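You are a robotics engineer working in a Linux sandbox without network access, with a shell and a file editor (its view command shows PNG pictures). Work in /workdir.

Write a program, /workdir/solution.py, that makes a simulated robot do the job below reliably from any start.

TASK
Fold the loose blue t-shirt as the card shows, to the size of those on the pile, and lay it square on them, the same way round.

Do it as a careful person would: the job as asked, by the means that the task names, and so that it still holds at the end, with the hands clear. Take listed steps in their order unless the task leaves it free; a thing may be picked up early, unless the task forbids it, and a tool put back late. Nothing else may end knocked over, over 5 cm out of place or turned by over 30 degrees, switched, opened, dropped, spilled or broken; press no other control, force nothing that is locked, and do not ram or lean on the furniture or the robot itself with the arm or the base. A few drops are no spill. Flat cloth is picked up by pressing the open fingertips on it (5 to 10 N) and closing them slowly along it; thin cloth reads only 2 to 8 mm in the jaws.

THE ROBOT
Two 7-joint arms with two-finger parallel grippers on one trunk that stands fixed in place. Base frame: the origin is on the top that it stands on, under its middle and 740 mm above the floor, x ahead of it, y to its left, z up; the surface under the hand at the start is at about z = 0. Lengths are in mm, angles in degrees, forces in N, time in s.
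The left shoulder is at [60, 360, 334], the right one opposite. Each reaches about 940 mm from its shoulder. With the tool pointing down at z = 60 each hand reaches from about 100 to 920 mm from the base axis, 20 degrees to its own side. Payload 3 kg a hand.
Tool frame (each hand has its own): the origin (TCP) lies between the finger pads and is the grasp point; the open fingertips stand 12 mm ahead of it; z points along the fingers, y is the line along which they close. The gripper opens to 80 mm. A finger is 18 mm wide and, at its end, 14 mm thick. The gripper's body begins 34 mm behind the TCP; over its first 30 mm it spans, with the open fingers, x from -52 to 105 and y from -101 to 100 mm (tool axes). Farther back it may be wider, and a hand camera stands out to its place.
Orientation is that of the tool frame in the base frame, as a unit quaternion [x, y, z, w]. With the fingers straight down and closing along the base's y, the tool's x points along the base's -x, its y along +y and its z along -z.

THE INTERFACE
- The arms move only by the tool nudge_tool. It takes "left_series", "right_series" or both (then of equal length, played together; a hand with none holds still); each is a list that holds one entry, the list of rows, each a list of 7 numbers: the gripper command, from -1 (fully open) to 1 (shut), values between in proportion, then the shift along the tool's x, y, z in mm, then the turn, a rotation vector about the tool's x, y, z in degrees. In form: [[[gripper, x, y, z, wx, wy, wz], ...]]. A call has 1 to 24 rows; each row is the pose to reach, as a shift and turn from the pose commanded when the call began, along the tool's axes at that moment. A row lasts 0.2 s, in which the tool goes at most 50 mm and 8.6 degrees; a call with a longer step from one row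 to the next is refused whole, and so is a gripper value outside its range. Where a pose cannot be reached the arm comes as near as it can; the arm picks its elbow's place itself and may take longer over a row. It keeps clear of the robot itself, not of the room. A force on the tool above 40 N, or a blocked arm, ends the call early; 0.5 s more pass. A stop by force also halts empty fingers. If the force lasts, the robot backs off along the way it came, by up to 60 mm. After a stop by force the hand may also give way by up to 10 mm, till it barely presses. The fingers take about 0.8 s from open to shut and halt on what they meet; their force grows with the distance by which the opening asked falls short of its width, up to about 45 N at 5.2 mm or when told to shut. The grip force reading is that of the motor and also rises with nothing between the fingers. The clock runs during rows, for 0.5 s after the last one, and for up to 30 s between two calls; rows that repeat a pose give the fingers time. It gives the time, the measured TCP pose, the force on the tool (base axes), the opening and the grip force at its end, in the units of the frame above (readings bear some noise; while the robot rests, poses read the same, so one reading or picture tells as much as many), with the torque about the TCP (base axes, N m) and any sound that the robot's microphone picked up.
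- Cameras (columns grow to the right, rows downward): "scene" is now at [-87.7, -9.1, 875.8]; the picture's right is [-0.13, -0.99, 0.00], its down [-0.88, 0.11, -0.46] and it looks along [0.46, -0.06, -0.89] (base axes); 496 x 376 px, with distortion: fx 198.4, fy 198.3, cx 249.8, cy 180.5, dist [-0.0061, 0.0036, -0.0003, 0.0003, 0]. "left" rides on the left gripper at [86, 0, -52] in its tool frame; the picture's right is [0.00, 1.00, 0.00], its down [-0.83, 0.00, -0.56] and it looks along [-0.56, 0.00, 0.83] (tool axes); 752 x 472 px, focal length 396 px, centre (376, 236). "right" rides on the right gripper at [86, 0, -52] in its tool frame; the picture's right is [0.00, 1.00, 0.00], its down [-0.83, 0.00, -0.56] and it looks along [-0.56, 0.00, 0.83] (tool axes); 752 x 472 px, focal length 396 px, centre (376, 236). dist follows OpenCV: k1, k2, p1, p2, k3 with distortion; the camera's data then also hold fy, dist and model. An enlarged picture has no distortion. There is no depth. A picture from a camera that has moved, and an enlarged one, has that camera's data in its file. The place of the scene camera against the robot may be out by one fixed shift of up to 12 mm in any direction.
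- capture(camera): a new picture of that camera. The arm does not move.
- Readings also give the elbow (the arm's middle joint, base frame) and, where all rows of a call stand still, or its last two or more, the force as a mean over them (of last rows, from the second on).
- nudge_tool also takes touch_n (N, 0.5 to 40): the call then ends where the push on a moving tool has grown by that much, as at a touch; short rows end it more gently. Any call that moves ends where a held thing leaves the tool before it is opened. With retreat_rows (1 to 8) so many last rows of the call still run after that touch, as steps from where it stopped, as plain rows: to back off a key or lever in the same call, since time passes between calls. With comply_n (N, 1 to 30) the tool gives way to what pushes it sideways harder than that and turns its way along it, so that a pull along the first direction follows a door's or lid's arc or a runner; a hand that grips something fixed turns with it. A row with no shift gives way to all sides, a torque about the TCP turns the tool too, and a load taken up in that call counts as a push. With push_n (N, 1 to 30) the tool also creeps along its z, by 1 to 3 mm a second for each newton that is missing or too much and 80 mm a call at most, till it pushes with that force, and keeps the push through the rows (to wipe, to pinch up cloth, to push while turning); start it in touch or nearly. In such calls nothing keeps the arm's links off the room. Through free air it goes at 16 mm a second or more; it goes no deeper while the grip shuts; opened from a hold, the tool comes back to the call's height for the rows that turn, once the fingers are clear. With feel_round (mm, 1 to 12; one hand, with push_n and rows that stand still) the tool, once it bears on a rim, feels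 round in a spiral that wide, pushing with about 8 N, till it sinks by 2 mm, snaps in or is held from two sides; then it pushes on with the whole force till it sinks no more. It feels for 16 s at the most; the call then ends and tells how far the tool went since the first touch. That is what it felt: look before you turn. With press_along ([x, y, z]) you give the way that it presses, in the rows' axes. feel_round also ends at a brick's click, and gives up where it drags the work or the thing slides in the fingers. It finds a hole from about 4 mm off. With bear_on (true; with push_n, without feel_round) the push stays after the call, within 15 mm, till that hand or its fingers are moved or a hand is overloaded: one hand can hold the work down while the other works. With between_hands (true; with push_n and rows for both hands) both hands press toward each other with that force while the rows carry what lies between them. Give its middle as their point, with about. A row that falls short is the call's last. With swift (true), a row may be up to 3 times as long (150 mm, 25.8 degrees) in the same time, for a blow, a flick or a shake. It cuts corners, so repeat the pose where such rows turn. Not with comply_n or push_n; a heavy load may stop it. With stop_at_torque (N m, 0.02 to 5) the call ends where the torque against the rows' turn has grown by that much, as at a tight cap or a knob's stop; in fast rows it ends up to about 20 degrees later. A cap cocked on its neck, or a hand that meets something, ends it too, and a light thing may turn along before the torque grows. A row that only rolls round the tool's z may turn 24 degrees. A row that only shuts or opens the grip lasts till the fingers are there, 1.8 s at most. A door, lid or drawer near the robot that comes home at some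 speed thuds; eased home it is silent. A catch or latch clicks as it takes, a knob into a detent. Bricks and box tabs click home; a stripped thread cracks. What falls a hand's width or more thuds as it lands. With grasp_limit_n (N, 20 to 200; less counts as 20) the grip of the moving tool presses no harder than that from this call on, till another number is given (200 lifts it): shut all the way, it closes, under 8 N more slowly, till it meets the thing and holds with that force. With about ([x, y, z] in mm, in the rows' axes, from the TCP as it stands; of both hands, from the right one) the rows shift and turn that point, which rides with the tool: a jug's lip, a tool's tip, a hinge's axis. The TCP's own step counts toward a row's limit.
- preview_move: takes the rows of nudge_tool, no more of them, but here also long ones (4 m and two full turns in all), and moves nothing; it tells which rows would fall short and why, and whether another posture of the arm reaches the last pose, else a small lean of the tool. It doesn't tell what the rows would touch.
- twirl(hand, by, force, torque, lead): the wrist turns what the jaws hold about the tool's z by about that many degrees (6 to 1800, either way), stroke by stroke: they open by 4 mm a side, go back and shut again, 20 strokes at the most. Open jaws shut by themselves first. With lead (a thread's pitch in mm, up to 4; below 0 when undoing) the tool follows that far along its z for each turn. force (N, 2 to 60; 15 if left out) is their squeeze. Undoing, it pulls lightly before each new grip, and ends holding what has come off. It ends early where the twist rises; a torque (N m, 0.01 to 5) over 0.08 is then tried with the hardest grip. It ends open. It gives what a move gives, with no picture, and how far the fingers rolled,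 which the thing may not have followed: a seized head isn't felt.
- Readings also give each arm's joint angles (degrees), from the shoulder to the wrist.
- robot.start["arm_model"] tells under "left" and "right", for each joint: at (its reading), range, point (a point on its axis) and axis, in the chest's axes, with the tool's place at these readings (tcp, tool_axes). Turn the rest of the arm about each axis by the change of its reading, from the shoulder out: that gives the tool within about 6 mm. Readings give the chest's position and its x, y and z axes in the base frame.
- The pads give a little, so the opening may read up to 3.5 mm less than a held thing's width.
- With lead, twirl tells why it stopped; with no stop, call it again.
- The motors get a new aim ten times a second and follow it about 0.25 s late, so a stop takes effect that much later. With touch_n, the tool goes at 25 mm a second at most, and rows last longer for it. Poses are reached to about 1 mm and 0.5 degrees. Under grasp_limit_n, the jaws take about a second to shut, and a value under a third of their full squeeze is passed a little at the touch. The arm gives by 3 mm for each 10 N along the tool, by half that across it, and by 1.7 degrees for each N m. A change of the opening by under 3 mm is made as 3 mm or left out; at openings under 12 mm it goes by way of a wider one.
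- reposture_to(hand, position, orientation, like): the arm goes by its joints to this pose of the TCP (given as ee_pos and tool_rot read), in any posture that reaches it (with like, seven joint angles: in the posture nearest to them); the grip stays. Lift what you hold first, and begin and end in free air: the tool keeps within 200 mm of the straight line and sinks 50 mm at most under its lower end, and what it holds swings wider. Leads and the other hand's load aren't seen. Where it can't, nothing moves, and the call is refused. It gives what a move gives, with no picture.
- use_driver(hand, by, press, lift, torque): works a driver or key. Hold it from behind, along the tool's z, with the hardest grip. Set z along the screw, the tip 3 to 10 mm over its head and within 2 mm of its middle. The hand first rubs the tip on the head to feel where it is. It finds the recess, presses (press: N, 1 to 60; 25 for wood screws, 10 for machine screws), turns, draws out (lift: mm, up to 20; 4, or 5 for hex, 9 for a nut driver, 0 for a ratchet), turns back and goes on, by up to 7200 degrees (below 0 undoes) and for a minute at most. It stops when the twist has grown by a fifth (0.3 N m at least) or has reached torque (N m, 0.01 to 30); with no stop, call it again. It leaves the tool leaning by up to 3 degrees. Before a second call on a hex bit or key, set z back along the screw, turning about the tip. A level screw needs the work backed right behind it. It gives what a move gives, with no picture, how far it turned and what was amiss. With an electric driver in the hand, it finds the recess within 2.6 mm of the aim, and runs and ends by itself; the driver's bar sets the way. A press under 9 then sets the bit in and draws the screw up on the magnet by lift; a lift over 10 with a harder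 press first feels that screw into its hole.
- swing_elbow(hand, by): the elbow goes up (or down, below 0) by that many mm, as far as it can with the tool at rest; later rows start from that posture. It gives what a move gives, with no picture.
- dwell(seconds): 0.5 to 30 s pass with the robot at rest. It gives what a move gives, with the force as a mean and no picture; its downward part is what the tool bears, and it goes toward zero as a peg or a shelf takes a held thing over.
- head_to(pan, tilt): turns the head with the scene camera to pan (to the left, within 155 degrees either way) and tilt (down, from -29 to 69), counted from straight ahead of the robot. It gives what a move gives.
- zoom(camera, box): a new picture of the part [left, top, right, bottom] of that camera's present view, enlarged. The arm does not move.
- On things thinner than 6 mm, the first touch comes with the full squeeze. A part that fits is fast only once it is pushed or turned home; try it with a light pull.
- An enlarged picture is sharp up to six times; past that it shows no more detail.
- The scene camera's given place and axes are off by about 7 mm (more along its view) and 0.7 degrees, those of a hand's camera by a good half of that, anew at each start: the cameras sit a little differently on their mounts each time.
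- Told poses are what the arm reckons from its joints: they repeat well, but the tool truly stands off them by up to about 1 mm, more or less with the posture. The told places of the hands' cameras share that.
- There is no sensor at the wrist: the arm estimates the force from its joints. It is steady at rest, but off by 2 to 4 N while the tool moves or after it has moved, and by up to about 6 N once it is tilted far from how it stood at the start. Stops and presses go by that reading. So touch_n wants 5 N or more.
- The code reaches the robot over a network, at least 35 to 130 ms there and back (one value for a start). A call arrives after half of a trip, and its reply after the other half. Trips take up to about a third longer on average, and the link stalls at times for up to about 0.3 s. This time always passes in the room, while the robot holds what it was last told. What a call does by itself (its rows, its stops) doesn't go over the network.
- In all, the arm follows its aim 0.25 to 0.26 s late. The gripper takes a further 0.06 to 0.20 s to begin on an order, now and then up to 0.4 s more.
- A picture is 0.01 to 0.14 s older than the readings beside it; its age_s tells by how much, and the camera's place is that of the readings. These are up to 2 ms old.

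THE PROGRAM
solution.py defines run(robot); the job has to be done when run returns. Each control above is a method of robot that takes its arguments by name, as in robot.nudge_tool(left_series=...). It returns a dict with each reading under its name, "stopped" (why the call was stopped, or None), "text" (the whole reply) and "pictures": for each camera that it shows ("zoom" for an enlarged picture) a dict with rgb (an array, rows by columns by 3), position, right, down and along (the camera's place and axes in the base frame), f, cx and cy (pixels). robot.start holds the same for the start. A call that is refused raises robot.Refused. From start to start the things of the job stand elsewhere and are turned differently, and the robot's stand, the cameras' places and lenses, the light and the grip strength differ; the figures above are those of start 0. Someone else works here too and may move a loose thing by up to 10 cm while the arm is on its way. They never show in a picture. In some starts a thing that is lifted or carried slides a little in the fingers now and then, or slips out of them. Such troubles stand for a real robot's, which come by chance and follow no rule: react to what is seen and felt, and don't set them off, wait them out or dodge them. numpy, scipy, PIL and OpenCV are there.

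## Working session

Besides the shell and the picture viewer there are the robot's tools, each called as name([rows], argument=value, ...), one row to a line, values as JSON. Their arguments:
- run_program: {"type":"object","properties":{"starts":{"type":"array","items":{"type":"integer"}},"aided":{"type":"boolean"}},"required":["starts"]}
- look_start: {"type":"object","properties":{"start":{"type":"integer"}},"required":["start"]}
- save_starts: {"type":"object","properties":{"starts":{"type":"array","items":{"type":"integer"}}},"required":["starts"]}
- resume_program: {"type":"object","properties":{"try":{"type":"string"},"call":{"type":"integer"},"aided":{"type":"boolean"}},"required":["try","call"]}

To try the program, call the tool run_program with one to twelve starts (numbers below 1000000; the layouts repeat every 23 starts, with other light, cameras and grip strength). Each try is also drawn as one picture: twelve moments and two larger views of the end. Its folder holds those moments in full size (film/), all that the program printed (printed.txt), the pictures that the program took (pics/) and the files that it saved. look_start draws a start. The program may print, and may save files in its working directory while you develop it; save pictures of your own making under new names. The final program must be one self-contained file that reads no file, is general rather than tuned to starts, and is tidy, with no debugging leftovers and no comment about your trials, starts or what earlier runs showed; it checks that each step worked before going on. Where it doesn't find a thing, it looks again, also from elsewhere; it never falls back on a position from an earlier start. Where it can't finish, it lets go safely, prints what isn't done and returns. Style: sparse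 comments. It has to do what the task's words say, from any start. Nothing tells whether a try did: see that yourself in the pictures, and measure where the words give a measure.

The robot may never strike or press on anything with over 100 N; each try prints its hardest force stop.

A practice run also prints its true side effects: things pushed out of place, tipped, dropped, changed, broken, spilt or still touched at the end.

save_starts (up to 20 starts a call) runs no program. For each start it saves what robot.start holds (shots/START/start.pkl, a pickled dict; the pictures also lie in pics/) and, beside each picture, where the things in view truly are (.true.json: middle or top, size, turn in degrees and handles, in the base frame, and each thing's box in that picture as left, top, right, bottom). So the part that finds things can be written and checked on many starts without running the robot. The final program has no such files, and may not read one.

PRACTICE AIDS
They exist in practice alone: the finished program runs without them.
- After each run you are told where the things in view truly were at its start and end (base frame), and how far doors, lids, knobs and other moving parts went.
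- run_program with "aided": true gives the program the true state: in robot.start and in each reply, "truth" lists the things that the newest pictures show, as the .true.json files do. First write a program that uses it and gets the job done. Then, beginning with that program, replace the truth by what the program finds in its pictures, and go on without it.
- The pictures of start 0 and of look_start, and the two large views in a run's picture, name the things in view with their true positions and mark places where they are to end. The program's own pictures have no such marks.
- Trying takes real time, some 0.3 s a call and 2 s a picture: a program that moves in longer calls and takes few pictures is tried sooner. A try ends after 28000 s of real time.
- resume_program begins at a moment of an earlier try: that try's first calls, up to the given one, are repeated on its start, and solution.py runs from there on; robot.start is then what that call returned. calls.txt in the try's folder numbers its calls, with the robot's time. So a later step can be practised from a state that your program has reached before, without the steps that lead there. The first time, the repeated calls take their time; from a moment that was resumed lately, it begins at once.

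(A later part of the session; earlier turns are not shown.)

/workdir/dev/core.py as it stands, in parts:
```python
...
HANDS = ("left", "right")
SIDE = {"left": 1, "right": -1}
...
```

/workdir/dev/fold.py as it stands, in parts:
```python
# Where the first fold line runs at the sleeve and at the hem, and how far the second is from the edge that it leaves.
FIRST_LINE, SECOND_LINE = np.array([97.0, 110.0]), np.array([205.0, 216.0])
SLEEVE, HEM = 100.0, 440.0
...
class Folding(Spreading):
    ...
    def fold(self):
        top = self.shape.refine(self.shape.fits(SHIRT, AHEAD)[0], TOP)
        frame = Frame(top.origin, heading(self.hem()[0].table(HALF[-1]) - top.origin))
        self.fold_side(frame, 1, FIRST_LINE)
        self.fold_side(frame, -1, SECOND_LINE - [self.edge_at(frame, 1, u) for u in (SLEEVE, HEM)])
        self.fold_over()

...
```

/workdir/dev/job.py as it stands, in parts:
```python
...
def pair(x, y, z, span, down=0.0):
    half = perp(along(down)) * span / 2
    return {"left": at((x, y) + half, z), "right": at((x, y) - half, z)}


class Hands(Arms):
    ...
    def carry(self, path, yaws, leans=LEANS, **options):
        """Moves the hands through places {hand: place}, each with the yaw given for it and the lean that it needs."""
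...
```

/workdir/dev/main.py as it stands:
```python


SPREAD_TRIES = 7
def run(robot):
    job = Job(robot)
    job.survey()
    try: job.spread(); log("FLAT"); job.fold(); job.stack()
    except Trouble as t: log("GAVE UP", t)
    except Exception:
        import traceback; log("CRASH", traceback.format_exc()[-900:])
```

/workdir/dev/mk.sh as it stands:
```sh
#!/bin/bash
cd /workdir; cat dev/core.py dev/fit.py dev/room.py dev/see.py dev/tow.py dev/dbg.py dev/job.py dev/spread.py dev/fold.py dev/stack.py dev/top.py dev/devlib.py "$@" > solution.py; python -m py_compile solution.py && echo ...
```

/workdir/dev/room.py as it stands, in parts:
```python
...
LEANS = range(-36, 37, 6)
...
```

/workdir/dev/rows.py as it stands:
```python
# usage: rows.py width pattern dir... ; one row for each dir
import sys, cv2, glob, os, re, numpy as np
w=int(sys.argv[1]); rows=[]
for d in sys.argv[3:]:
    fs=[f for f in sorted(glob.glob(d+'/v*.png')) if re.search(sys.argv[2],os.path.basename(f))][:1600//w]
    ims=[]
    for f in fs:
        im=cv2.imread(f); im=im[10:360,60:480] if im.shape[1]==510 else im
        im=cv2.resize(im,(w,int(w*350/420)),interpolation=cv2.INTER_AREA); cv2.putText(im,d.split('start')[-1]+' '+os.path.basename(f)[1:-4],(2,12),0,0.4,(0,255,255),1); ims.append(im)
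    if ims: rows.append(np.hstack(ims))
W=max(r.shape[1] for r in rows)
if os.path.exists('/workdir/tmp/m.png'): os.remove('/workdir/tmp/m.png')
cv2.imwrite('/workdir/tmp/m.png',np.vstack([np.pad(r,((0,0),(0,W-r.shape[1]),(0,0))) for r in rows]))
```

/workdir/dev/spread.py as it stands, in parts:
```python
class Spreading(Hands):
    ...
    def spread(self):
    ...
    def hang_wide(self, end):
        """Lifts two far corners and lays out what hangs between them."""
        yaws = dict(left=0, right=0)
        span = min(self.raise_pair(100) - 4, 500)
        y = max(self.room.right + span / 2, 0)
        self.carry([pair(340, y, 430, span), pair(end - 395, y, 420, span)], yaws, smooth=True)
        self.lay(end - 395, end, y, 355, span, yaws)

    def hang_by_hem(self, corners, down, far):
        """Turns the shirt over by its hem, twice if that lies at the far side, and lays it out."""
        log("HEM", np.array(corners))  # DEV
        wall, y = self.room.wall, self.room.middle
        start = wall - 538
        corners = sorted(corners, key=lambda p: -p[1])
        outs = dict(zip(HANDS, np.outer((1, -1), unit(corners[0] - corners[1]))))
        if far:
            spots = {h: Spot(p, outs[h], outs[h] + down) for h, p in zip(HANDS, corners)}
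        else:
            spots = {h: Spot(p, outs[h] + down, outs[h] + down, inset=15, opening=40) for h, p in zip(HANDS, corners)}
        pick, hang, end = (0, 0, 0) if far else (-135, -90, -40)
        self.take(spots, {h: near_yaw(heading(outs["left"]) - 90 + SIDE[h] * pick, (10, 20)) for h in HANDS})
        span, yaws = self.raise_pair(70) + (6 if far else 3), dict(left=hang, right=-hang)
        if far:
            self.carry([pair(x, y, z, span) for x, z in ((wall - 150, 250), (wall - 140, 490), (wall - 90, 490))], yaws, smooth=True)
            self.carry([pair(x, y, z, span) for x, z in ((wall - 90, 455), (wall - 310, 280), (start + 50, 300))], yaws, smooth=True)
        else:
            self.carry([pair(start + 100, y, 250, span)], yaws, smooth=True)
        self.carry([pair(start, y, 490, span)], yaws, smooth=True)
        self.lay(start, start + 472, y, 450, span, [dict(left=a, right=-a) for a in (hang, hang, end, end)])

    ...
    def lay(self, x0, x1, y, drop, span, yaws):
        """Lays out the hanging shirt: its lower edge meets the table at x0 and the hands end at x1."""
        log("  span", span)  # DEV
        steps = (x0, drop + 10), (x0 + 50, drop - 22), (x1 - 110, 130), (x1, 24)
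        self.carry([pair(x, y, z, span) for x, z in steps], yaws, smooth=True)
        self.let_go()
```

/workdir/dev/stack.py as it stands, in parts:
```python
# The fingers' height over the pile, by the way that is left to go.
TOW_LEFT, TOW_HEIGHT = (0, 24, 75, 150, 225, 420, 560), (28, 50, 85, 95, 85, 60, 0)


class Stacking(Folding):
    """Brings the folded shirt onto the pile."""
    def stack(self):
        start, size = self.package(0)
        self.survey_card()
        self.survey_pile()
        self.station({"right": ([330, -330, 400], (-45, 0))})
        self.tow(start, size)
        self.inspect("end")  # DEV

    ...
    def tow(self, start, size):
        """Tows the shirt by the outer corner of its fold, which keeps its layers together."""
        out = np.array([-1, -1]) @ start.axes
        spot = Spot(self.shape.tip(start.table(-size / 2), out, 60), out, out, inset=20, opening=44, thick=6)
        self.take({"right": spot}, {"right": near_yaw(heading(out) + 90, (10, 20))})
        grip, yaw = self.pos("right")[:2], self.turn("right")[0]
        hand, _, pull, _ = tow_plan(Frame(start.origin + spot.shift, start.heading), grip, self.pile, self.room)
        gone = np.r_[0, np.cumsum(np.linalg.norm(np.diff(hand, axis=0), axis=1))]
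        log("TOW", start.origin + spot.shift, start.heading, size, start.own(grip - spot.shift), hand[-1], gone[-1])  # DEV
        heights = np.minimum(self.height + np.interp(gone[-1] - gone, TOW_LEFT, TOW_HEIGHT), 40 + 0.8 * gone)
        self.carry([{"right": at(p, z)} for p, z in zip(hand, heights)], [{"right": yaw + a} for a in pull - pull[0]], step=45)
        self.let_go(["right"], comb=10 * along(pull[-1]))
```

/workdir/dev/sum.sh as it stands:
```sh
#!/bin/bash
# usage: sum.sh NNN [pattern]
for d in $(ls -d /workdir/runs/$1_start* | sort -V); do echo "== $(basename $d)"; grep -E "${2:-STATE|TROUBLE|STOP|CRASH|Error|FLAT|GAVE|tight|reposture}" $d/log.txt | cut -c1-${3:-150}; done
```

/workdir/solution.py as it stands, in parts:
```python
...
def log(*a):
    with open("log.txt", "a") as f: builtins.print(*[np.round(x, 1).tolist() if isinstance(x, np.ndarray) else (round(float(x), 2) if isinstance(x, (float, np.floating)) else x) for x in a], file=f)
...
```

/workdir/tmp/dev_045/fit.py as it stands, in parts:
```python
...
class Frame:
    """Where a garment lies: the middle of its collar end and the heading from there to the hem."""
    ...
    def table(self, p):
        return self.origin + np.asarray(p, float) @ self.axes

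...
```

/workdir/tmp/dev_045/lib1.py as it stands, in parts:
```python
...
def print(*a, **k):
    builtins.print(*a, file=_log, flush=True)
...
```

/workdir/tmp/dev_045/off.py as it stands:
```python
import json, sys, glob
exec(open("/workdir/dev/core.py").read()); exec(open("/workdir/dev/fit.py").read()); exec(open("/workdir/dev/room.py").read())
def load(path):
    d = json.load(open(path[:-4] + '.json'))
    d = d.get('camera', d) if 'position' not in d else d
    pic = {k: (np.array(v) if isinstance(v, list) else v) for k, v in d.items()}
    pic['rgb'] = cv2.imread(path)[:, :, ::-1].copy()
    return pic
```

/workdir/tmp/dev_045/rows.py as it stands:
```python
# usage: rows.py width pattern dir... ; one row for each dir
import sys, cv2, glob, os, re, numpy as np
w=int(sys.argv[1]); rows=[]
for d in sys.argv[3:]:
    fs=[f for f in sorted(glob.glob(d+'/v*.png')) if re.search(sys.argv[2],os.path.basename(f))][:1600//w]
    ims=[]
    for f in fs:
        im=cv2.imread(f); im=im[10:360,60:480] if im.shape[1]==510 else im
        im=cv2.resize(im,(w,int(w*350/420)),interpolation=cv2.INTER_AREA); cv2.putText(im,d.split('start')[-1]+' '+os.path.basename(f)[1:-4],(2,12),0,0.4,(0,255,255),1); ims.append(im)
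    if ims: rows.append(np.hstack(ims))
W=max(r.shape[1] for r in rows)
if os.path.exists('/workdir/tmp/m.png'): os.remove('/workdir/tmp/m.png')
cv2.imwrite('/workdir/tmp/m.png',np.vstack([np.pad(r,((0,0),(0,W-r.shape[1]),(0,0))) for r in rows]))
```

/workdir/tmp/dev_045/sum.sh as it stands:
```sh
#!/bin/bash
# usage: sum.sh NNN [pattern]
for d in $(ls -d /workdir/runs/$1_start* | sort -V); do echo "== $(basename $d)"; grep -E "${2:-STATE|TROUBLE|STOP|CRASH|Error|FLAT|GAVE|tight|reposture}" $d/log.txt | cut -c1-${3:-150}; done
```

View /workdir/tmp/m.png

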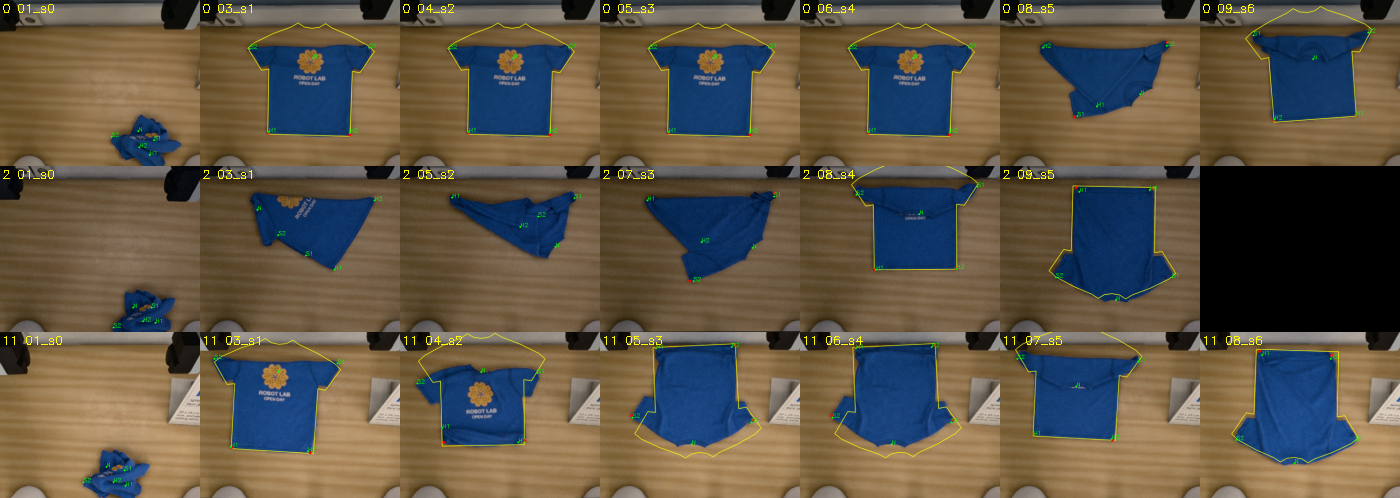

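```bash
cd /workdir; python - <<'E'
def sub(f, a, b):
    s = open(f).read(); assert a in s, (f, a); open(f, 'w').write(s.replace(a, b, 1))
f='dev/spread.py'
sub(f,'start = wall - 538','start = wall - 552')
sub(f,'''        self.carry([pair(340, y, 430, span), pair(end - 395, y, 420, span)], yaws, smooth=True)
        self.lay(end - 395, end, y, 355, span, yaws)''','''        start = max(end - 395, 255)
        self.carry([pair(340, y, 430, span), pair(start, y, 420, span)], yaws, smooth=True)
        self.lay(start, end, y, 355, span, yaws)''')
sub(f,'+ SIDE[h] * pick, (10, 20)) for h in HANDS})','+ SIDE[h] * pick, (10, 20)) for h in HANDS}, LEANS if far else range(0, 37, 6))')
sub(f,'self.carry([pair(start + 100, y, 250, span)], yaws, smooth=True)','self.carry([pair(370, y, 170, span), pair(330, y, 400, span)], yaws, range(0, 37, 6), smooth=True)')
sub('dev/fold.py','np.array([97.0, 110.0]), np.array([205.0, 216.0])','np.array([96.0, 104.0]), np.array([190.0, 198.0])')
sub('dev/stack.py','grip, self.pile, self.room)','grip, Frame(self.pile.table(LANDING), self.pile.heading), self.room)')
sub('dev/stack.py','(28, 50, 85, 95, 85, 60, 0)\n','(28, 50, 85, 95, 85, 60, 0)\n# The shirt stretches behind the fingers; the aim allows for it.\nLANDING = (-4, 10)\n')
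E
dev/mk.sh dev/main.py;  python dev/mock.py 3 runs/048_start0/k03_s1.pkl flat half strip pack; grep -E "span|tight|CRASH|Error|GAVE|TOW|TROUBLE" tmp/mock/log.txt | cut -c1-200; grep -A2 ^HEM tmp/mock/log.txt
```

```text
ok
  span 500
  span 318.48
  span 181.4 59.42 [91.2, -90.2] [41.5, 40.7] 472.29 [[583.5, 110.5], [589.2, -70.8]]
  tight left [242.0, 101.1, 65.0] [-116.4, 30.0] -2.65
  tight right [246.4, -80.2, 65.0] [119.6, 18.0] 3.15
TOW [493.2, 12.6] 1.55 [210.7, 239.2] [-89.2, -103.6] [30.7, -655.0] 759.81
HEM [[211.7, -147.2], [219.1, 194.3]]
  take left [229.5, 183.4] [-156.2, 36.0] -0.48
  take right [222.6, -136.8] [153.8, 30.0] 0.08
```

run_program(starts=[0,6,7,9,11,12,14,15,16,18,21,22], aided=true)

```text
start 0: the program ran to its end; ended at 301 s after 150 calls; force stops 0; side effects: none; picture: runs/052_start0/film.png
truly, at the start (base frame, mm): blue t-shirt middle [185.0, -132.0, 26.0], its own corners (two of the hem, then the upper outer ends) [[127.0, -147.0, 6.0], [159.0, -104.0, 2.0], [190.0, -166.0, 1.0], [203.0, 13.0, 7.0]], the middle of its top edge [229.0, -99.0, 2.0], 21% lying open; folding card middle [467.0, -567.0, 133.0], turned -100.0 degrees; folded blue t-shirt middle [20.0, -588.0, 10.0], turned -93.0 degrees
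truly, at the end (base frame, mm): blue t-shirt middle [435.0, 66.0, 14.0], its own corners (two of the hem, then the upper outer ends) [[528.0, -29.0, 2.0], [513.0, -69.0, 2.0], [347.0, 50.0, 1.0], [312.0, 83.0, 40.0]], the middle of its top edge [291.0, 131.0, 2.0], 53% lying open; folding card middle [467.0, -567.0, 133.0], turned -100.0 degrees

start 6: the program ran to its end; ended at 284 s after 166 calls; force stops 0; side effects: none; picture: runs/052_start6/film.png
truly, at the start (base frame, mm): blue t-shirt middle [225.0, -174.0, 26.0], its own corners (two of the hem, then the upper outer ends) [[166.0, -184.0, 6.0], [202.0, -144.0, 2.0], [227.0, -209.0, 1.0], [255.0, -31.0, 7.0]], the middle of its top edge [272.0, -145.0, 2.0], 20% lying open; folding card middle [481.0, -546.0, 133.0], turned -95.0 degrees; folded blue t-shirt middle [186.0, -565.0, 52.0], turned -97.0 degrees; folded blue t-shirt middle [195.0, -572.0, 31.0], turned -96.0 degrees
truly, at the end (base frame, mm): blue t-shirt middle [169.0, -551.0, 74.0], its own corners (two of the hem, then the upper outer ends) [[295.0, -512.0, 74.0], [288.0, -580.0, 73.0], [156.0, -525.0, 74.0], [193.0, -558.0, 74.0]], the middle of its top edge [278.0, -565.0, 75.0], 27% lying open; folded blue t-shirt middle [186.0, -565.0, 52.0], turned -97.0 degrees

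start 7: the program ran to its end; ended at 371 s after 197 calls; force stops 0; side effects: none; picture: runs/052_start7/film.png
truly, at the start (base frame, mm): blue t-shirt middle [217.0, -97.0, 26.0], its own corners (two of the hem, then the upper outer ends) [[157.0, -95.0, 6.0], [201.0, -64.0, 2.0], [212.0, -132.0, 1.0], [277.0, 36.0, 7.0]], the middle of its top edge [269.0, -79.0, 2.0], 20% lying open; folding card middle [458.0, -596.0, 133.0], turned -72.0 degrees; folded blue t-shirt middle [102.0, -571.0, 52.0], turned -76.0 degrees; folded blue t-shirt middle [113.0, -565.0, 31.0], turned -75.0 degrees
truly, at the end (base frame, mm): blue t-shirt middle [98.0, -570.0, 75.0], its own corners (two of the hem, then the upper outer ends) [[224.0, -520.0, 65.0], [201.0, -570.0, 75.0], [84.0, -561.0, 70.0], [126.0, -608.0, 83.0]], the middle of its top edge [205.0, -542.0, 76.0], 27% lying open; folded blue t-shirt middle [102.0, -571.0, 52.0], turned -76.0 degrees

start 9: the program ran to its end; ended at 299 s after 158 calls; force stops 0; side effects: none; picture: runs/052_start9/film.png
truly, at the start (base frame, mm): blue t-shirt middle [191.0, -107.0, 26.0], its own corners (two of the hem, then the upper outer ends) [[138.0, -133.0, 6.0], [161.0, -85.0, 2.0], [203.0, -139.0, 1.0], [181.0, 39.0, 7.0]], the middle of its top edge [229.0, -66.0, 2.0], 21% lying open; folding card middle [499.0, -550.0, 133.0], turned -104.0 degrees
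truly, at the end (base frame, mm): blue t-shirt middle [21.0, -639.0, 76.0], its own corners (two of the hem, then the upper outer ends) [[141.0, -617.0, 66.0], [143.0, -688.0, 68.0], [-19.0, -684.0, 71.0], [23.0, -647.0, 67.0]], the middle of its top edge [113.0, -686.0, 79.0], 28% lying open

start 11: the program ran to its end; ended at 196 s after 108 calls; force stops 0; side effects: none; picture: runs/052_start11/film.png
truly, at the start (base frame, mm): blue t-shirt middle [181.0, -12.0, 26.0], its own corners (two of the hem, then the upper outer ends) [[133.0, -46.0, 6.0], [148.0, 5.0, 2.0], [198.0, -42.0, 1.0], [148.0, 130.0, 7.0]], the middle of its top edge [212.0, 34.0, 2.0], 20% lying open; folding card middle [478.0, -441.0, 133.0], turned -94.0 degrees; folded blue t-shirt middle [121.0, -580.0, 52.0], turned -103.0 degrees
truly, at the end (base frame, mm): blue t-shirt middle [455.0, 94.0, 14.0], its own corners (two of the hem, then the upper outer ends) [[653.0, 111.0, 4.0], [650.0, 46.0, 6.0], [390.0, 148.0, 20.0], [392.0, 77.0, 23.0]], the middle of its top edge [459.0, 70.0, 15.0], 36% lying open; folding card middle [478.0, -441.0, 133.0], turned -94.0 degrees

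start 12: the program ran to its end; ended at 293 s after 147 calls; force stops 0; side effects: none; picture: runs/052_start12/film.png
truly, at the start (base frame, mm): blue t-shirt middle [196.0, -117.0, 26.0], its own corners (two of the hem, then the upper outer ends) [[137.0, -122.0, 6.0], [176.0, -86.0, 2.0], [195.0, -152.0, 1.0], [239.0, 23.0, 7.0]], the middle of its top edge [246.0, -93.0, 2.0], 20% lying open; folding card middle [428.0, -698.0, 133.0], turned -110.0 degrees; folded blue t-shirt middle [52.0, -650.0, 52.0], turned -109.0 degrees; folded blue t-shirt middle [60.0, -658.0, 31.0], turned -108.0 degrees
truly, at the end (base frame, mm): blue t-shirt middle [528.0, 9.0, 8.0], its own corners (two of the hem, then the upper outer ends) [[309.0, -144.0, 4.0], [321.0, 170.0, 2.0], [607.0, 230.0, 26.0], [616.0, -240.0, 10.0]], the middle of its top edge [518.0, 21.0, 6.0], 66% lying open

start 14: the program ran to its end; ended at 137 s after 80 calls; force stops 0; side effects: none; picture: runs/052_start14/film.png
truly, at the start (base frame, mm): blue t-shirt middle [190.0, -53.0, 26.0], its own corners (two of the hem, then the upper outer ends) [[131.0, -60.0, 6.0], [169.0, -22.0, 2.0], [190.0, -88.0, 1.0], [230.0, 88.0, 7.0]], the middle of its top edge [239.0, -27.0, 2.0], 21% lying open; folding card middle [530.0, -482.0, 133.0], turned -78.0 degrees; folded blue t-shirt middle [185.0, -584.0, 52.0], turned -77.0 degrees
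truly, at the end (base frame, mm): blue t-shirt middle [421.0, 20.0, 7.0], its own corners (two of the hem, then the upper outer ends) [[649.0, 67.0, 10.0], [661.0, -83.0, 14.0], [319.0, -59.0, 10.0], [301.0, 15.0, 19.0]], the middle of its top edge [200.0, 39.0, 2.0], 68% lying open; folding card middle [530.0, -482.0, 133.0], turned -78.0 degrees

start 15: the program ran to its end; ended at 287 s after 142 calls; force stops 0; side effects: crew shirt is still touched; picture: runs/052_start15/film.png
truly, at the start (base frame, mm): blue t-shirt middle [178.0, -96.0, 26.0], its own corners (two of the hem, then the upper outer ends) [[120.0, -112.0, 6.0], [152.0, -69.0, 2.0], [183.0, -131.0, 1.0], [195.0, 49.0, 7.0]], the middle of its top edge [222.0, -64.0, 2.0], 20% lying open; folding card middle [440.0, -700.0, 133.0], turned -107.0 degrees; folded blue t-shirt middle [104.0, -620.0, 52.0], turned -81.0 degrees; folded blue t-shirt middle [117.0, -614.0, 31.0], turned -80.0 degrees; folded blue t-shirt middle [110.0, -610.0, 10.0], turned -83.0 degrees
truly, at the end (base frame, mm): blue t-shirt middle [521.0, 13.0, 9.0], its own corners (two of the hem, then the upper outer ends) [[301.0, -156.0, 9.0], [318.0, 174.0, 8.0], [615.0, 221.0, 40.0], [613.0, -230.0, 9.0]], the middle of its top edge [532.0, 30.0, 6.0], 65% lying open

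start 16: the program ran to its end; ended at 169 s after 96 calls; force stops 0; side effects: none; picture: runs/052_start16/film.png
truly, at the start (base frame, mm): blue t-shirt middle [197.0, -96.0, 26.0], its own corners (two of the hem, then the upper outer ends) [[145.0, -126.0, 6.0], [165.0, -76.0, 2.0], [211.0, -128.0, 1.0], [176.0, 48.0, 7.0]], the middle of its top edge [231.0, -53.0, 2.0], 20% lying open; folding card middle [513.0, -591.0, 133.0], turned -95.0 degrees; folded blue t-shirt middle [110.0, -585.0, 52.0], turned -88.0 degrees; folded blue t-shirt middle [124.0, -584.0, 31.0], turned -87.0 degrees
truly, at the end (base frame, mm): blue t-shirt middle [413.0, 20.0, 10.0], its own corners (two of the hem, then the upper outer ends) [[635.0, 41.0, 4.0], [650.0, -24.0, 9.0], [317.0, 100.0, 32.0], [266.0, 40.0, 23.0]], the middle of its top edge [211.0, -18.0, 2.0], 47% lying open; folding card middle [513.0, -591.0, 133.0], turned -95.0 degrees

start 18: the program ran to its end; ended at 238 s after 119 calls; force stops 0; side effects: none; picture: runs/052_start18/film.png
truly, at the start (base frame, mm): blue t-shirt middle [189.0, -113.0, 26.0], its own corners (two of the hem, then the upper outer ends) [[137.0, -143.0, 6.0], [157.0, -93.0, 2.0], [203.0, -145.0, 1.0], [169.0, 31.0, 7.0]], the middle of its top edge [224.0, -70.0, 2.0], 20% lying open; folding card middle [524.0, -536.0, 133.0], turned -99.0 degrees; folded blue t-shirt middle [63.0, -584.0, 52.0], turned -86.0 degrees; folded blue t-shirt middle [76.0, -581.0, 31.0], turned -85.0 degrees; folded blue t-shirt middle [69.0, -578.0, 10.0], turned -87.0 degrees
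truly, at the end (base frame, mm): blue t-shirt middle [394.0, -23.0, 6.0], its own corners (two of the hem, then the upper outer ends) [[612.0, 147.0, 22.0], [597.0, -151.0, 17.0], [298.0, -242.0, 4.0], [265.0, 208.0, 11.0]], the middle of its top edge [169.0, -42.0, 4.0], 87% lying open; folding card middle [524.0, -536.0, 133.0], turned -99.0 degrees

start 21: the program ran to its end; ended at 192 s after 109 calls; force stops 0; side effects: none; picture: runs/052_start21/film.png
truly, at the start (base frame, mm): blue t-shirt middle [200.0, -131.0, 26.0], its own corners (two of the hem, then the upper outer ends) [[151.0, -164.0, 6.0], [167.0, -113.0, 2.0], [216.0, -162.0, 1.0], [171.0, 12.0, 7.0]], the middle of its top edge [232.0, -86.0, 2.0], 20% lying open; folding card middle [569.0, -498.0, 133.0], turned -81.0 degrees; folded blue t-shirt middle [159.0, -588.0, 52.0], turned -108.0 degrees
truly, at the end (base frame, mm): blue t-shirt middle [441.0, -4.0, 9.0], its own corners (two of the hem, then the upper outer ends) [[672.0, 39.0, 12.0], [672.0, -50.0, 22.0], [315.0, 25.0, 24.0], [340.0, -62.0, 10.0]], the middle of its top edge [227.0, 2.0, 3.0], 48% lying open; folding card middle [579.0, -521.0, 133.0], turned -83.0 degrees

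start 22: the program ran to its end; ended at 228 s after 122 calls; force stops 2, the hardest at 43 N; side effects: none; picture: runs/052_start22/film.png
truly, at the start (base frame, mm): blue t-shirt middle [166.0, -121.0, 26.0], its own corners (two of the hem, then the upper outer ends) [[106.0, -120.0, 6.0], [149.0, -88.0, 2.0], [162.0, -156.0, 1.0], [223.0, 13.0, 7.0]], the middle of its top edge [218.0, -102.0, 2.0], 20% lying open; folded blue t-shirt middle [258.0, -662.0, 52.0], turned -81.0 degrees; folding card middle [612.0, -715.0, 133.0], turned -91.0 degrees; folded blue t-shirt middle [270.0, -656.0, 31.0], turned -80.0 degrees; folded blue t-shirt middle [264.0, -652.0, 10.0], turned -82.0 degrees
truly, at the end (base frame, mm): blue t-shirt middle [528.0, 23.0, 7.0], its own corners (two of the hem, then the upper outer ends) [[469.0, -49.0, 14.0], [656.0, -247.0, 7.0], [294.0, -92.0, 4.0], [647.0, 254.0, 16.0]], the middle of its top edge [406.0, 167.0, 3.0], 69% lying open
```

```bash
cd /workdir; dev/sum.sh 052 "TROUBLE|STOP|CRASH|Error|GAVE|PACK|END|SHORT" 130 | sed 's/the force on the tool passed its limit//; s/(the readings are from after the stop).*//' | tr '\n' '|' | sed 's/== 052_/\n/g' | cut -c1-900; rm tmp/m.png; Z=1 python dev/ends.py 3 end $(ls -d runs/052_start* | sort -V)
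```

```text
start0|GAVE UP the shirt does not come to lie flat|
start6|PACK [208.8, 234.6] 0.95|283.5 END [[-84, -114], [-54, 125], [135, 94], [81, -135]] top 101.0 [([186.0, -565.0, 52.0], -7.0)]|
start7|116.6 TROUBLE the cloth is out of reach|120.5 SHORT left [437.8, 70.5, 661.6, -0.1, -27.1, 0.1] aim [438.0, 70.0, 670.0, 0.0, -27.0, 0.0] [17.8, 25.5, 23.3, 31.0, 13.1, 1|197.5 SHORT right [670.6, -233.7, 23.8, -360.0, 35.7, 0.2] aim [670.0, -234.1, 24.0, 0.0, 36.0, 0.0] [-139.6, -49.8, 146.9, 123.3,|198.9 SHORT right [669.5, -234.2, 68.9, -359.9, 35.9, 0.1] aim [670.0, -234.1, 69.0, 0.0, 36.0, 0.0] [-139.5, -41.9, 146.1, 126.7,|PACK [208.4, 237.7] 0.92|370.9 END [[-80, -116], [-91, 119], [88, 139], [96, -94]] top 103.0 [([102.0, -571.0, 52.0], 14.0)]|
start9|PACK [209.1, 239.2] 0.71|298.5 END [[-101, 134], [71, 141], [89, -100], [-97, -113]] top 102.0 []|
start11|185.2 SHORT left [405.1, 153.0, 96.0, -89.6, 19.5, 0.0] aim [622.3, 148.8, 32.0, -46.1, 18.0, 0.0] [110.9, 27.6, -76.0, 152.4, 84.|185.2 SHORT right [411.8, 15.8, 100.0, 83.9, 18.2, -0.3] aim [655.9, 11.0, 32.0, 43.9, 30.0, 0.0] [35.4, 17.5, 14.0, 140.6, 39.7, |185.2 TROUBLE a move fell short|PACK [204.5, 345.7] 0.89|GAVE UP the last fold did not come out neat|
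start12|GAVE UP the shirt does not come to lie flat|
start14|128.3 SHORT left [327.3, -81.5, 107.9, -1.3, 0.1, 0.0] aim [332.3, 111.4, 28.0, -1.3, 0.0, 0.0] [34.3, 18.6, 23.2, 133.9, -14.9, 2|128.3 SHORT right [666.3, -56.9, 36.7, -1.4, 6.0, -0.3] aim [667.6, -23.2, 28.0, -1.3, 12.0, 0.0] [49.6, 48.7, -24.2, 98.5, 26.6, |128.3 TROUBLE a move fell short|129.2 SHORT left [327.5, -80.6, 114.3, -1.3, 0.1, 0.0] aim [327.3, -81.5, 157.9, -1.3, 0.1, 0.0] [33.9, 17.6, 23.7, 134.2, -14.1, |129.2 SHORT right [666.8, -56.7, 62.0, -1.4, 6.0, 0.3] aim [666.3, -56.9, 86.7, -1.4, 6.0, 0.0] [51.0, 46.0, -26.0, 99.7, 27.1, 35|130.7 SHORT left [327.3, -40.8, 165.6, -1.3, 0.1, 0.0] aim [327.5, 130.0, 380.0, -1.3, 0.1, 0.0] [28.9, 5.3, 27.1, 140.7, -4.4, 34|130.7 SHORT right [608.7, -74.9, 176.8, -1.4, 6.1, -0.0] aim [470.0, -130.0, 380.0, -1.4, 6.0, 0.0] [61.0, 25.1, -34.3, 115.7, 17.|131.5 SHORT left [328.1, -40.4, 166.8, -1.3, 0.1, 0.0] aim [440.0, 70.0, 6
start15|165.0 TROUBLE the cloth is not in the fingers|192.8 TROUBLE the cloth is not in the fingers|GAVE UP the shirt does not come to lie flat|
start16|154.6 TROUBLE the shoulder is not there|157.0 SHORT left [439.6, 70.4, 661.1, -0.0, -27.1, 0.0] aim [440.0, 70.0, 670.0, 0.0, -27.0, 0.0] [24.9, 27.0, 8.1, 26.8, 20.3, 14|158.3 SHORT left [438.9, 70.7, 611.4, 0.1, -27.1, 0.0] aim [440.0, 70.0, 620.0, 0.0, -27.0, 0.0] [23.5, 9.5, 7.4, 63.1, 16.3, 130.|PACK [191.6, 472.3] 0.94|159.1 TROUBLE the shoulder is not there|161.1 SHORT left [439.4, 70.4, 662.0, 0.1, -26.8, -0.1] aim [440.0, 70.0, 670.0, 0.0, -27.0, 0.0] [24.3, 25.8, 9.3, 28.8, 19.4, 14|162.4 SHORT left [439.3, 70.3, 611.0, -0.3, -27.1, -0.1] aim [440.0, 70.0, 620.0, 0.0, -27.0, 0.0] [23.9, 9.6, 7.0, 62.9, 16.2, 13|PACK [191.3, 472.2] 0.94|163.1 TROUBLE the shoulder is not there|165.2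 SHORT left [439.8, 70.2, 661.7, -0.2, -26.8, -0.2] aim [440.0, 70.0, 670.0, 0.0, -27.0, 0.0] [24.6, 26.6, 8.9, 27.4, 19.7, 1|166.5 SHORT left [439.7, 70.6, 611.1, -0.0, -27.2, 0.0] aim [440.0,
start18|GAVE UP the shirt does not come to lie flat|
start21|178.4 TROUBLE the shoulder is not there|180.8 SHORT left [440.0, 70.0, 660.8, 0.0, -26.8, 0.1] aim [440.0, 70.0, 670.0, 0.0, -27.0, 0.0] [22.6, 28.9, 15.3, 23.9, 16.7, 14|182.1 SHORT left [439.2, 70.9, 611.6, 0.2, -27.1, 0.2] aim [440.0, 70.0, 620.0, 0.0, -27.0, 0.0] [18.4, 9.6, 13.5, 63.0, 15.3, 129|PACK [200.0, 471.3] 0.9|182.9 TROUBLE the shoulder is not there|185.1 SHORT left [440.4, 70.6, 660.8, 0.2, -26.9, 0.2] aim [440.0, 70.0, 670.0, 0.0, -27.0, 0.0] [21.4, 25.6, 15.5, 29.9, 16.3, 14|186.3 SHORT left [440.1, 70.9, 611.3, 0.2, -26.9, 0.2] aim [440.0, 70.0, 620.0, 0.0, -27.0, 0.0] [18.7, 9.7, 13.2, 63.0, 15.3, 129|PACK [200.1, 471.2] 0.9|187.1 TROUBLE the shoulder is not there|189.5 SHORT left [439.7, 70.6, 661.0, 0.2, -26.8, 0.2] aim [440.0, 70.0, 670.0, 0.0, -27.0, 0.0] [21.6, 25.7, 15.1, 29.7, 16.5, 14|190.8 SHORT left [439.5, 71.3, 611.4, 0.2, -26.9, 0.2] aim [440.0, 70
start22|62.9 STOP stopped in row 2 (left hand):  at 40 N |62.9 SHORT left [655.2, 251.7, 49.5, -37.7, 12.2, -0.1] aim [654.2, 251.1, 37.0, -38.0, 12.0, 0.0] [4.9, 33.9, 5.5, 121.2, 11.1, 1|62.9 SHORT right [351.0, -125.7, 46.6, -38.0, -0.2, -0.2] aim [349.9, -125.0, 35.4, -38.0, 0.0, 0.0] [36.3, 13.1, 2.0, 159.0, -2.1|62.9 TROUBLE a move fell short|226.4 STOP stopped in row 2 (left hand):  at 43 N |226.4 SHORT left [673.5, 251.7, 55.9, -30.2, 22.6, 0.5] aim [673.9, 250.0, 38.0, -30.3, 24.0, 0.0] [-1.3, 35.9, 12.9, 122.6, 19.6,|226.4 SHORT right [310.4, -93.7, 52.0, -45.4, 0.1, -0.1] aim [307.1, -93.0, 35.4, -45.3, 0.0, 0.0] [38.0, 11.4, 6.5, 160.6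, -9.4, |226.4 TROUBLE a move fell short|GAVE UP the shirt does not come to lie flat|
```

View /workdir/tmp/m.png

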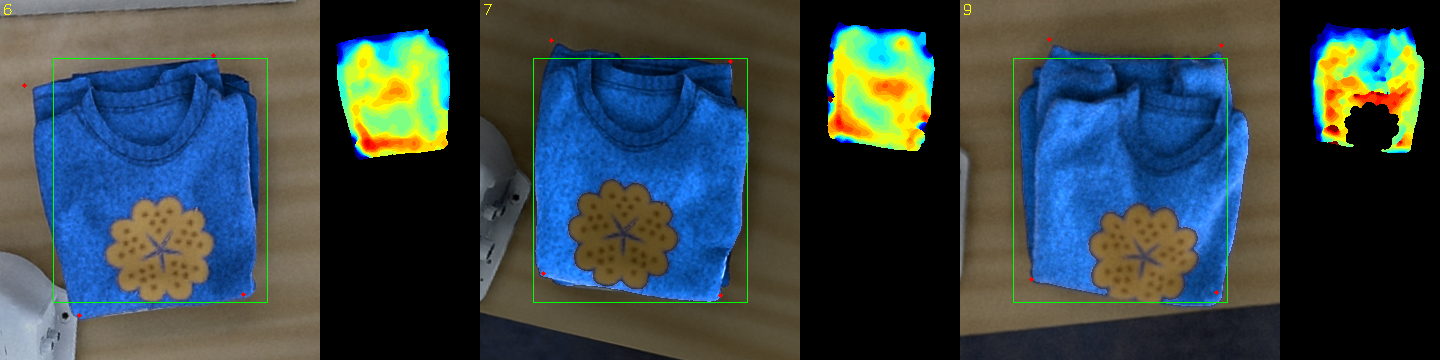

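```bash
cd /workdir; for k in 0 7 9 12 15 18 22; do echo "$k: $(grep -E "^HEM|^SLEEVES|^OPEN_OUT|  flat|TROUBLE" runs/052_start$k/log.txt | sed -E 's/^(HEM|SLEEVES|OPEN_OUT).*/\1/; s/\.[0-9]+//g' | tr '\n' ' ')"; done; python dev/rows.py 200 "_s[0-9]" runs/052_start{0,7,9,12,15,18,22}
```

```text
0: OPEN_OUT SLEEVES HEM OPEN_OUT OPEN_OUT OPEN_OUT OPEN_OUT 
7: OPEN_OUT OPEN_OUT SLEEVES 116 TROUBLE the cloth is out of reach OPEN_OUT SLEEVES HEM   flat 22 2 -1 -11 2 
9: OPEN_OUT SLEEVES HEM   flat 18 2 -5 22 3 HEM   flat 19 2 13 16 -2 
12: OPEN_OUT OPEN_OUT OPEN_OUT OPEN_OUT SLEEVES HEM SLEEVES 
15: OPEN_OUT OPEN_OUT OPEN_OUT HEM 165 TROUBLE the cloth is not in the fingers HEM 192 TROUBLE the cloth is not in the fingers OPEN_OUT SLEEVES 
18: OPEN_OUT SLEEVES HEM   flat 29 1 33 20 -3 HEM   flat 18 1 16 26 -2 HEM   flat 9 1 1 25 -0 SLEEVES HEM 
22: OPEN_OUT SLEEVES 62 TROUBLE a move fell short OPEN_OUT SLEEVES HEM OPEN_OUT SLEEVES 226 TROUBLE a move fell short 
```

View /workdir/tmp/m.png

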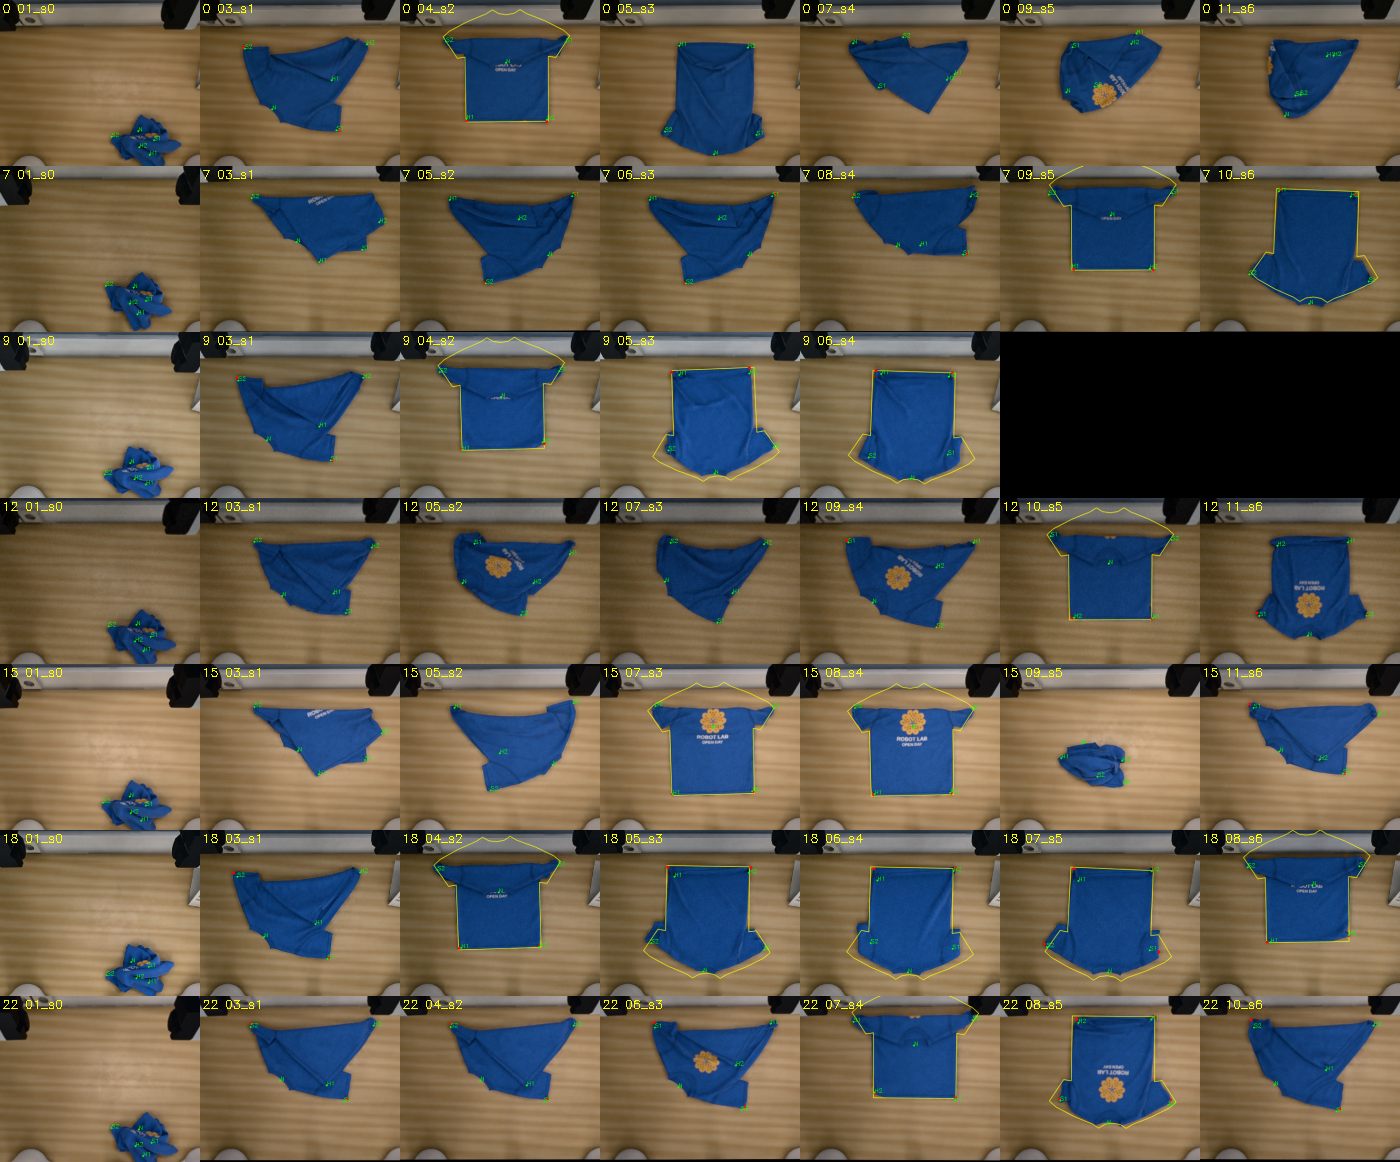

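```bash
cd /workdir; grep -n -B1 -A4 "VARIANT" runs/046_start1/solution.py | cut -c1-220 | head -30; cat > tmp/t27.py <<'E'
import re,glob,ast,numpy as np
num=lambda l:[float(v) for v in re.findall(r'-?\d+\.?\d*',l)]
for d in sorted(glob.glob('runs/04[68]_start*')+glob.glob('runs/052_start*'),key=lambda s:(s[5:8],int(s.split('start')[1]))):
    L=open(d+'/log.txt').read().split('\n')
    for i,l in enumerate(L):
        if not l.startswith('HEM'): continue
        h=num(l); 
        if h[0]>450: continue
        blk=[]
        for m in L[i+1:]:
            if re.match('HEM|SLEEVES|OPEN_OUT|FLAT',m): break
            blk.append(m)
        tk=[num(m) for m in blk if m.startswith('  take')][-2:]; pn=[num(m) for m in blk if m.startswith('  pinch')]; sp=[num(m) for m in blk if m.startswith('  span')]; tr=[num(m) for m in blk if 'truth' in m]; fl=[num(m) for m in blk if m.startswith('  flat')]
        if not(pn and tr): continue
        t=np.array(tr[0][:15]).reshape(5,3); Ln=np.linalg.norm((t[0]+t[1])[:2]/2-t[4,:2])
        print(d[5:].replace('_start','/'),f"x{h[0]:.0f} w{abs(h[1]-h[3]):.0f} yaw{[int(k[2]) for k in tk]} lean{[int(k[3]) for k in tk]} pw{pn[0][4],pn[0][9]} span{sp[0][0] if sp else 0:.0f} | H-N {Ln:.0f} HH {np.linalg.norm(t[0]-t[1]):.0f} Hx {t[0,0]:.0f}",[round(v) for v in fl[0]] if fl else '')
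E
python tmp/t27.py
```

```text
804-        else:
805:            pick, hang, end = [(45, 0, -40), (-135, -90, -40), (-90, -70, -40)][VARIANT[0]]
806-            corners = sorted(corners, key=lambda p: -p[1])
807-            tips = [unit(unit(p - q) + down) for p, q in (corners, corners[::-1])]
808-            spots = {h: Spot(p, down if pick == -90 else tip, tip, inset=12 if pick == -90 else 15, opening=36 if pick == -90 else 40, aside=16) for h, p, tip in zip(HANDS, corners, tips)}
809-            self.take(spots, {h: near_yaw(heading(-down) + SIDE[h] * pick, (10, 20)) for h in HANDS})
--
911-SPREAD_TRIES = 5
912:VARIANT = [0]
913-def run(robot):
914:    job = Job(robot); VARIANT[0] = which(robot) % 3; log('variant', VARIANT)
915-    job.survey()
916-    try: job.spread(); log("FLAT"); job.fold()
917-    except Trouble as t: log("GAVE UP", t)
918-    except Exception:
046/0 x218 w332 yaw[35, -35] lean[-36, -36] pw(3.3, 2.6) span322 | H-N 390 HH 319 Hx 630 
046/1 x307 w340 yaw[-133, 136] lean[0, 0] pw(2.7, 3.4) span317 | H-N 464 HH 293 Hx 672 [16, 4, 12, -17, -2]
046/2 x337 w343 yaw[-88, 91] lean[0, 0] pw(4.1, 5.9) span313 | H-N 414 HH 309 Hx 642 [22, 3, 21, 13, -5]
046/4 x346 w340 yaw[-136, 133] lean[0, 0] pw(2.8, 3.1) span0 | H-N 231 HH 308 Hx 352 
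046/4 x343 w326 yaw[-136, 133] lean[0, 0] pw(2.8, 3.1) span288 | H-N 456 HH 283 Hx 662 [20, 5, -10, -12, 4]
046/5 x334 w344 yaw[-94, 85] lean[0, 0] pw(3.3, 2.7) span328 | H-N 435 HH 331 Hx 659 [14, 2, 3, 11, 1]
046/13 x348 w344 yaw[-137, 132] lean[0, 0] pw(2.3, 3.4) span310 | H-N 455 HH 292 Hx 665 [20, 4, 30, -15, -5]
046/14 x354 w337 yaw[-91, 88] lean[-12, 0] pw(3.2, 2.7) span318 | H-N 464 HH 305 Hx 695 [25, 2, -32, -7, 4]
046/15 x255 w342 yaw[44, -35] lean[-24, -18] pw(3.3, 3.6) span321 | H-N 390 HH 325 Hx 606 
046/19 x352 w330 yaw[-134, 135] lean[0, 0] pw(3.6, 2.4) span301 | H-N 444 HH 286 Hx 664 [18, 3, 5, -7, -1]
046/20 x349 w335 yaw[-91, 88] lean[0, 0] pw(2.3, 3.2) span314 | H-N 442 HH 314 Hx 655 [13, 2, -7, 2, 3]
046/21 x276 w340 yaw[44, -45] lean[-36, 0] pw(2.9, 4.2) span326 | H-N 406 HH 316 Hx 652 [13, 3, -9, 38, 4]
048/1 x316 w337 yaw[-143, 136] lean[24, 18] pw(2.3, 3.4) span307 | H-N 456 HH 295 Hx 664 [20, 5, 33, -3, -6]
048/2 x350 w341 yaw[-133, 136] lean[0, 6] pw(3.0, 3.3) span312 | H-N 460 HH 295 Hx 672 [21, 2, 2, -9, -3]
048/3 x302 w338 yaw[-122, 147] lean[-36, 24] pw(2.2, 3.3) span316 | H-N 450 HH 297 Hx 651 [20, 3, -10, 2, 0]
048/4 x361 w342 yaw[-135, 134] lean[6, 0] pw(2.4, 3.1) span311 | H-N 454 HH 286 Hx 680 [24, 4, 35, -10, -5]
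048/5 x346 w333 yaw[-133, 136] lean[18, 0] pw(2.1, 3.9) span302 | H-N 461 HH 295 Hx 670 [25, 4, 21, -6, -4]
048/8 x365 w335 yaw[-133, 136] lean[24, 0] pw(2.5, 3.6) span310 | H-N 454 HH 297 Hx 694 [26, 4, 30, -6, -3]
048/10 x340 w327 yaw[-133, 136] lean[18, 12] pw(2.4, 3.8) span298 | H-N 455 HH 279 Hx 675 [21, 2, 25, -10, -4]
048/11 x273 w330 yaw[-148, 131] lean[30, 0] pw(2.4, 3.8) span0 | H-N 264 HH 326 Hx 377 
048/11 x325 w343 yaw[-133, 136] lean[30, 0] pw(3.8, 4.6) span319 | H-N 408 HH 317 Hx 713 [11, 6, 31, 48, -5]
048/11 x326 w330 yaw[-138, 131] lean[24, 0] pw(3.4, 3.4) span307 | H-N 448 HH 288 Hx 684 [19, 4, 6, -9, -2]
048/13 x364 w345 yaw[-131, 139] lean[18, 0] pw(2.3, 4.2) span322 | H-N 435 HH 283 Hx 674 [20, 2, -2, 11, 2]
048/19 x337 w337 yaw[-136, 133] lean[24, 0] pw(2.4, 3.4) span304 | H-N 460 HH 314 Hx 667 [25, 4, -3, -8, 3]
048/20 x354 w337 yaw[-134, 136] lean[6, 0] pw(2.6, 2.6) span314 | H-N 465 HH 298 Hx 679 [20, 4, 20, -14, -3]
052/0 x267 w337 yaw[-155, 154] lean[30, 24] pw(1.7, 1.7) span313 | H-N 455 HH 289 Hx 588 
052/6 x383 w338 yaw[-127, 142] lean[24, 0] pw(3.1, 3.5) span318 | H-N 471 HH 317 Hx 681 [20, 2, 1, -8, -1]
052/7 x343 w334 yaw[-135, 134] lean[12, 0] pw(2.9, 2.5) span301 | H-N 463 HH 302 Hx 674 [22, 3, -2, -12, 2]
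052/9 x310 w345 yaw[-141, 138] lean[30, 0] pw(3.0, 4.1) span317 | H-N 420 HH 294 Hx 601 [18, 3, -5, 23, 4]
052/11 x344 w339 yaw[-134, 135] lean[24, 0] pw(1.9, 3.1) span309 | H-N 449 HH 301 Hx 655 [17, 6, 21, -3, -4]
052/12 x272 w336 yaw[-145, 154] lean[30, 24] pw(3.5, 2.8) span313 | H-N 387 HH 296 Hx 594 
052/14 x321 w334 yaw[-149, 140] lean[30, 0] pw(1.9, 3.0) span311 | H-N 458 HH 298 Hx 651 [20, 4, 29, -7, -4]
052/15 x241 w339 yaw[-153, 156] lean[30, 30] pw(2.4, 0.0) span0 | H-N 278 HH 319 Hx 233 
052/15 x235 w326 yaw[-154, 155] lean[30, 30] pw(2.7, 1.6) span0 | H-N 79 HH 257 Hx 385 
052/16 x299 w336 yaw[-139, 150] lean[30, 24] pw(1.9, 2.6) span303 | H-N 439 HH 292 Hx 641 [24, 3, 23, -1, -5]
052/18 x292 w335 yaw[-153, 136] lean[30, 0] pw(2.6, 4.6) span307 | H-N 409 HH 310 Hx 584 [30, 2, 33, 21, -3]
052/21 x334 w342 yaw[-143, 136] lean[24, 0] pw(2.2, 3.0) span316 | H-N 433 HH 309 Hx 653 [10, 5, -20, 17, 5]
052/22 x351 w340 yaw[-138, 131] lean[0, 12] pw(3.6, 2.4) span319 | H-N 434 HH 305 Hx 682 
```

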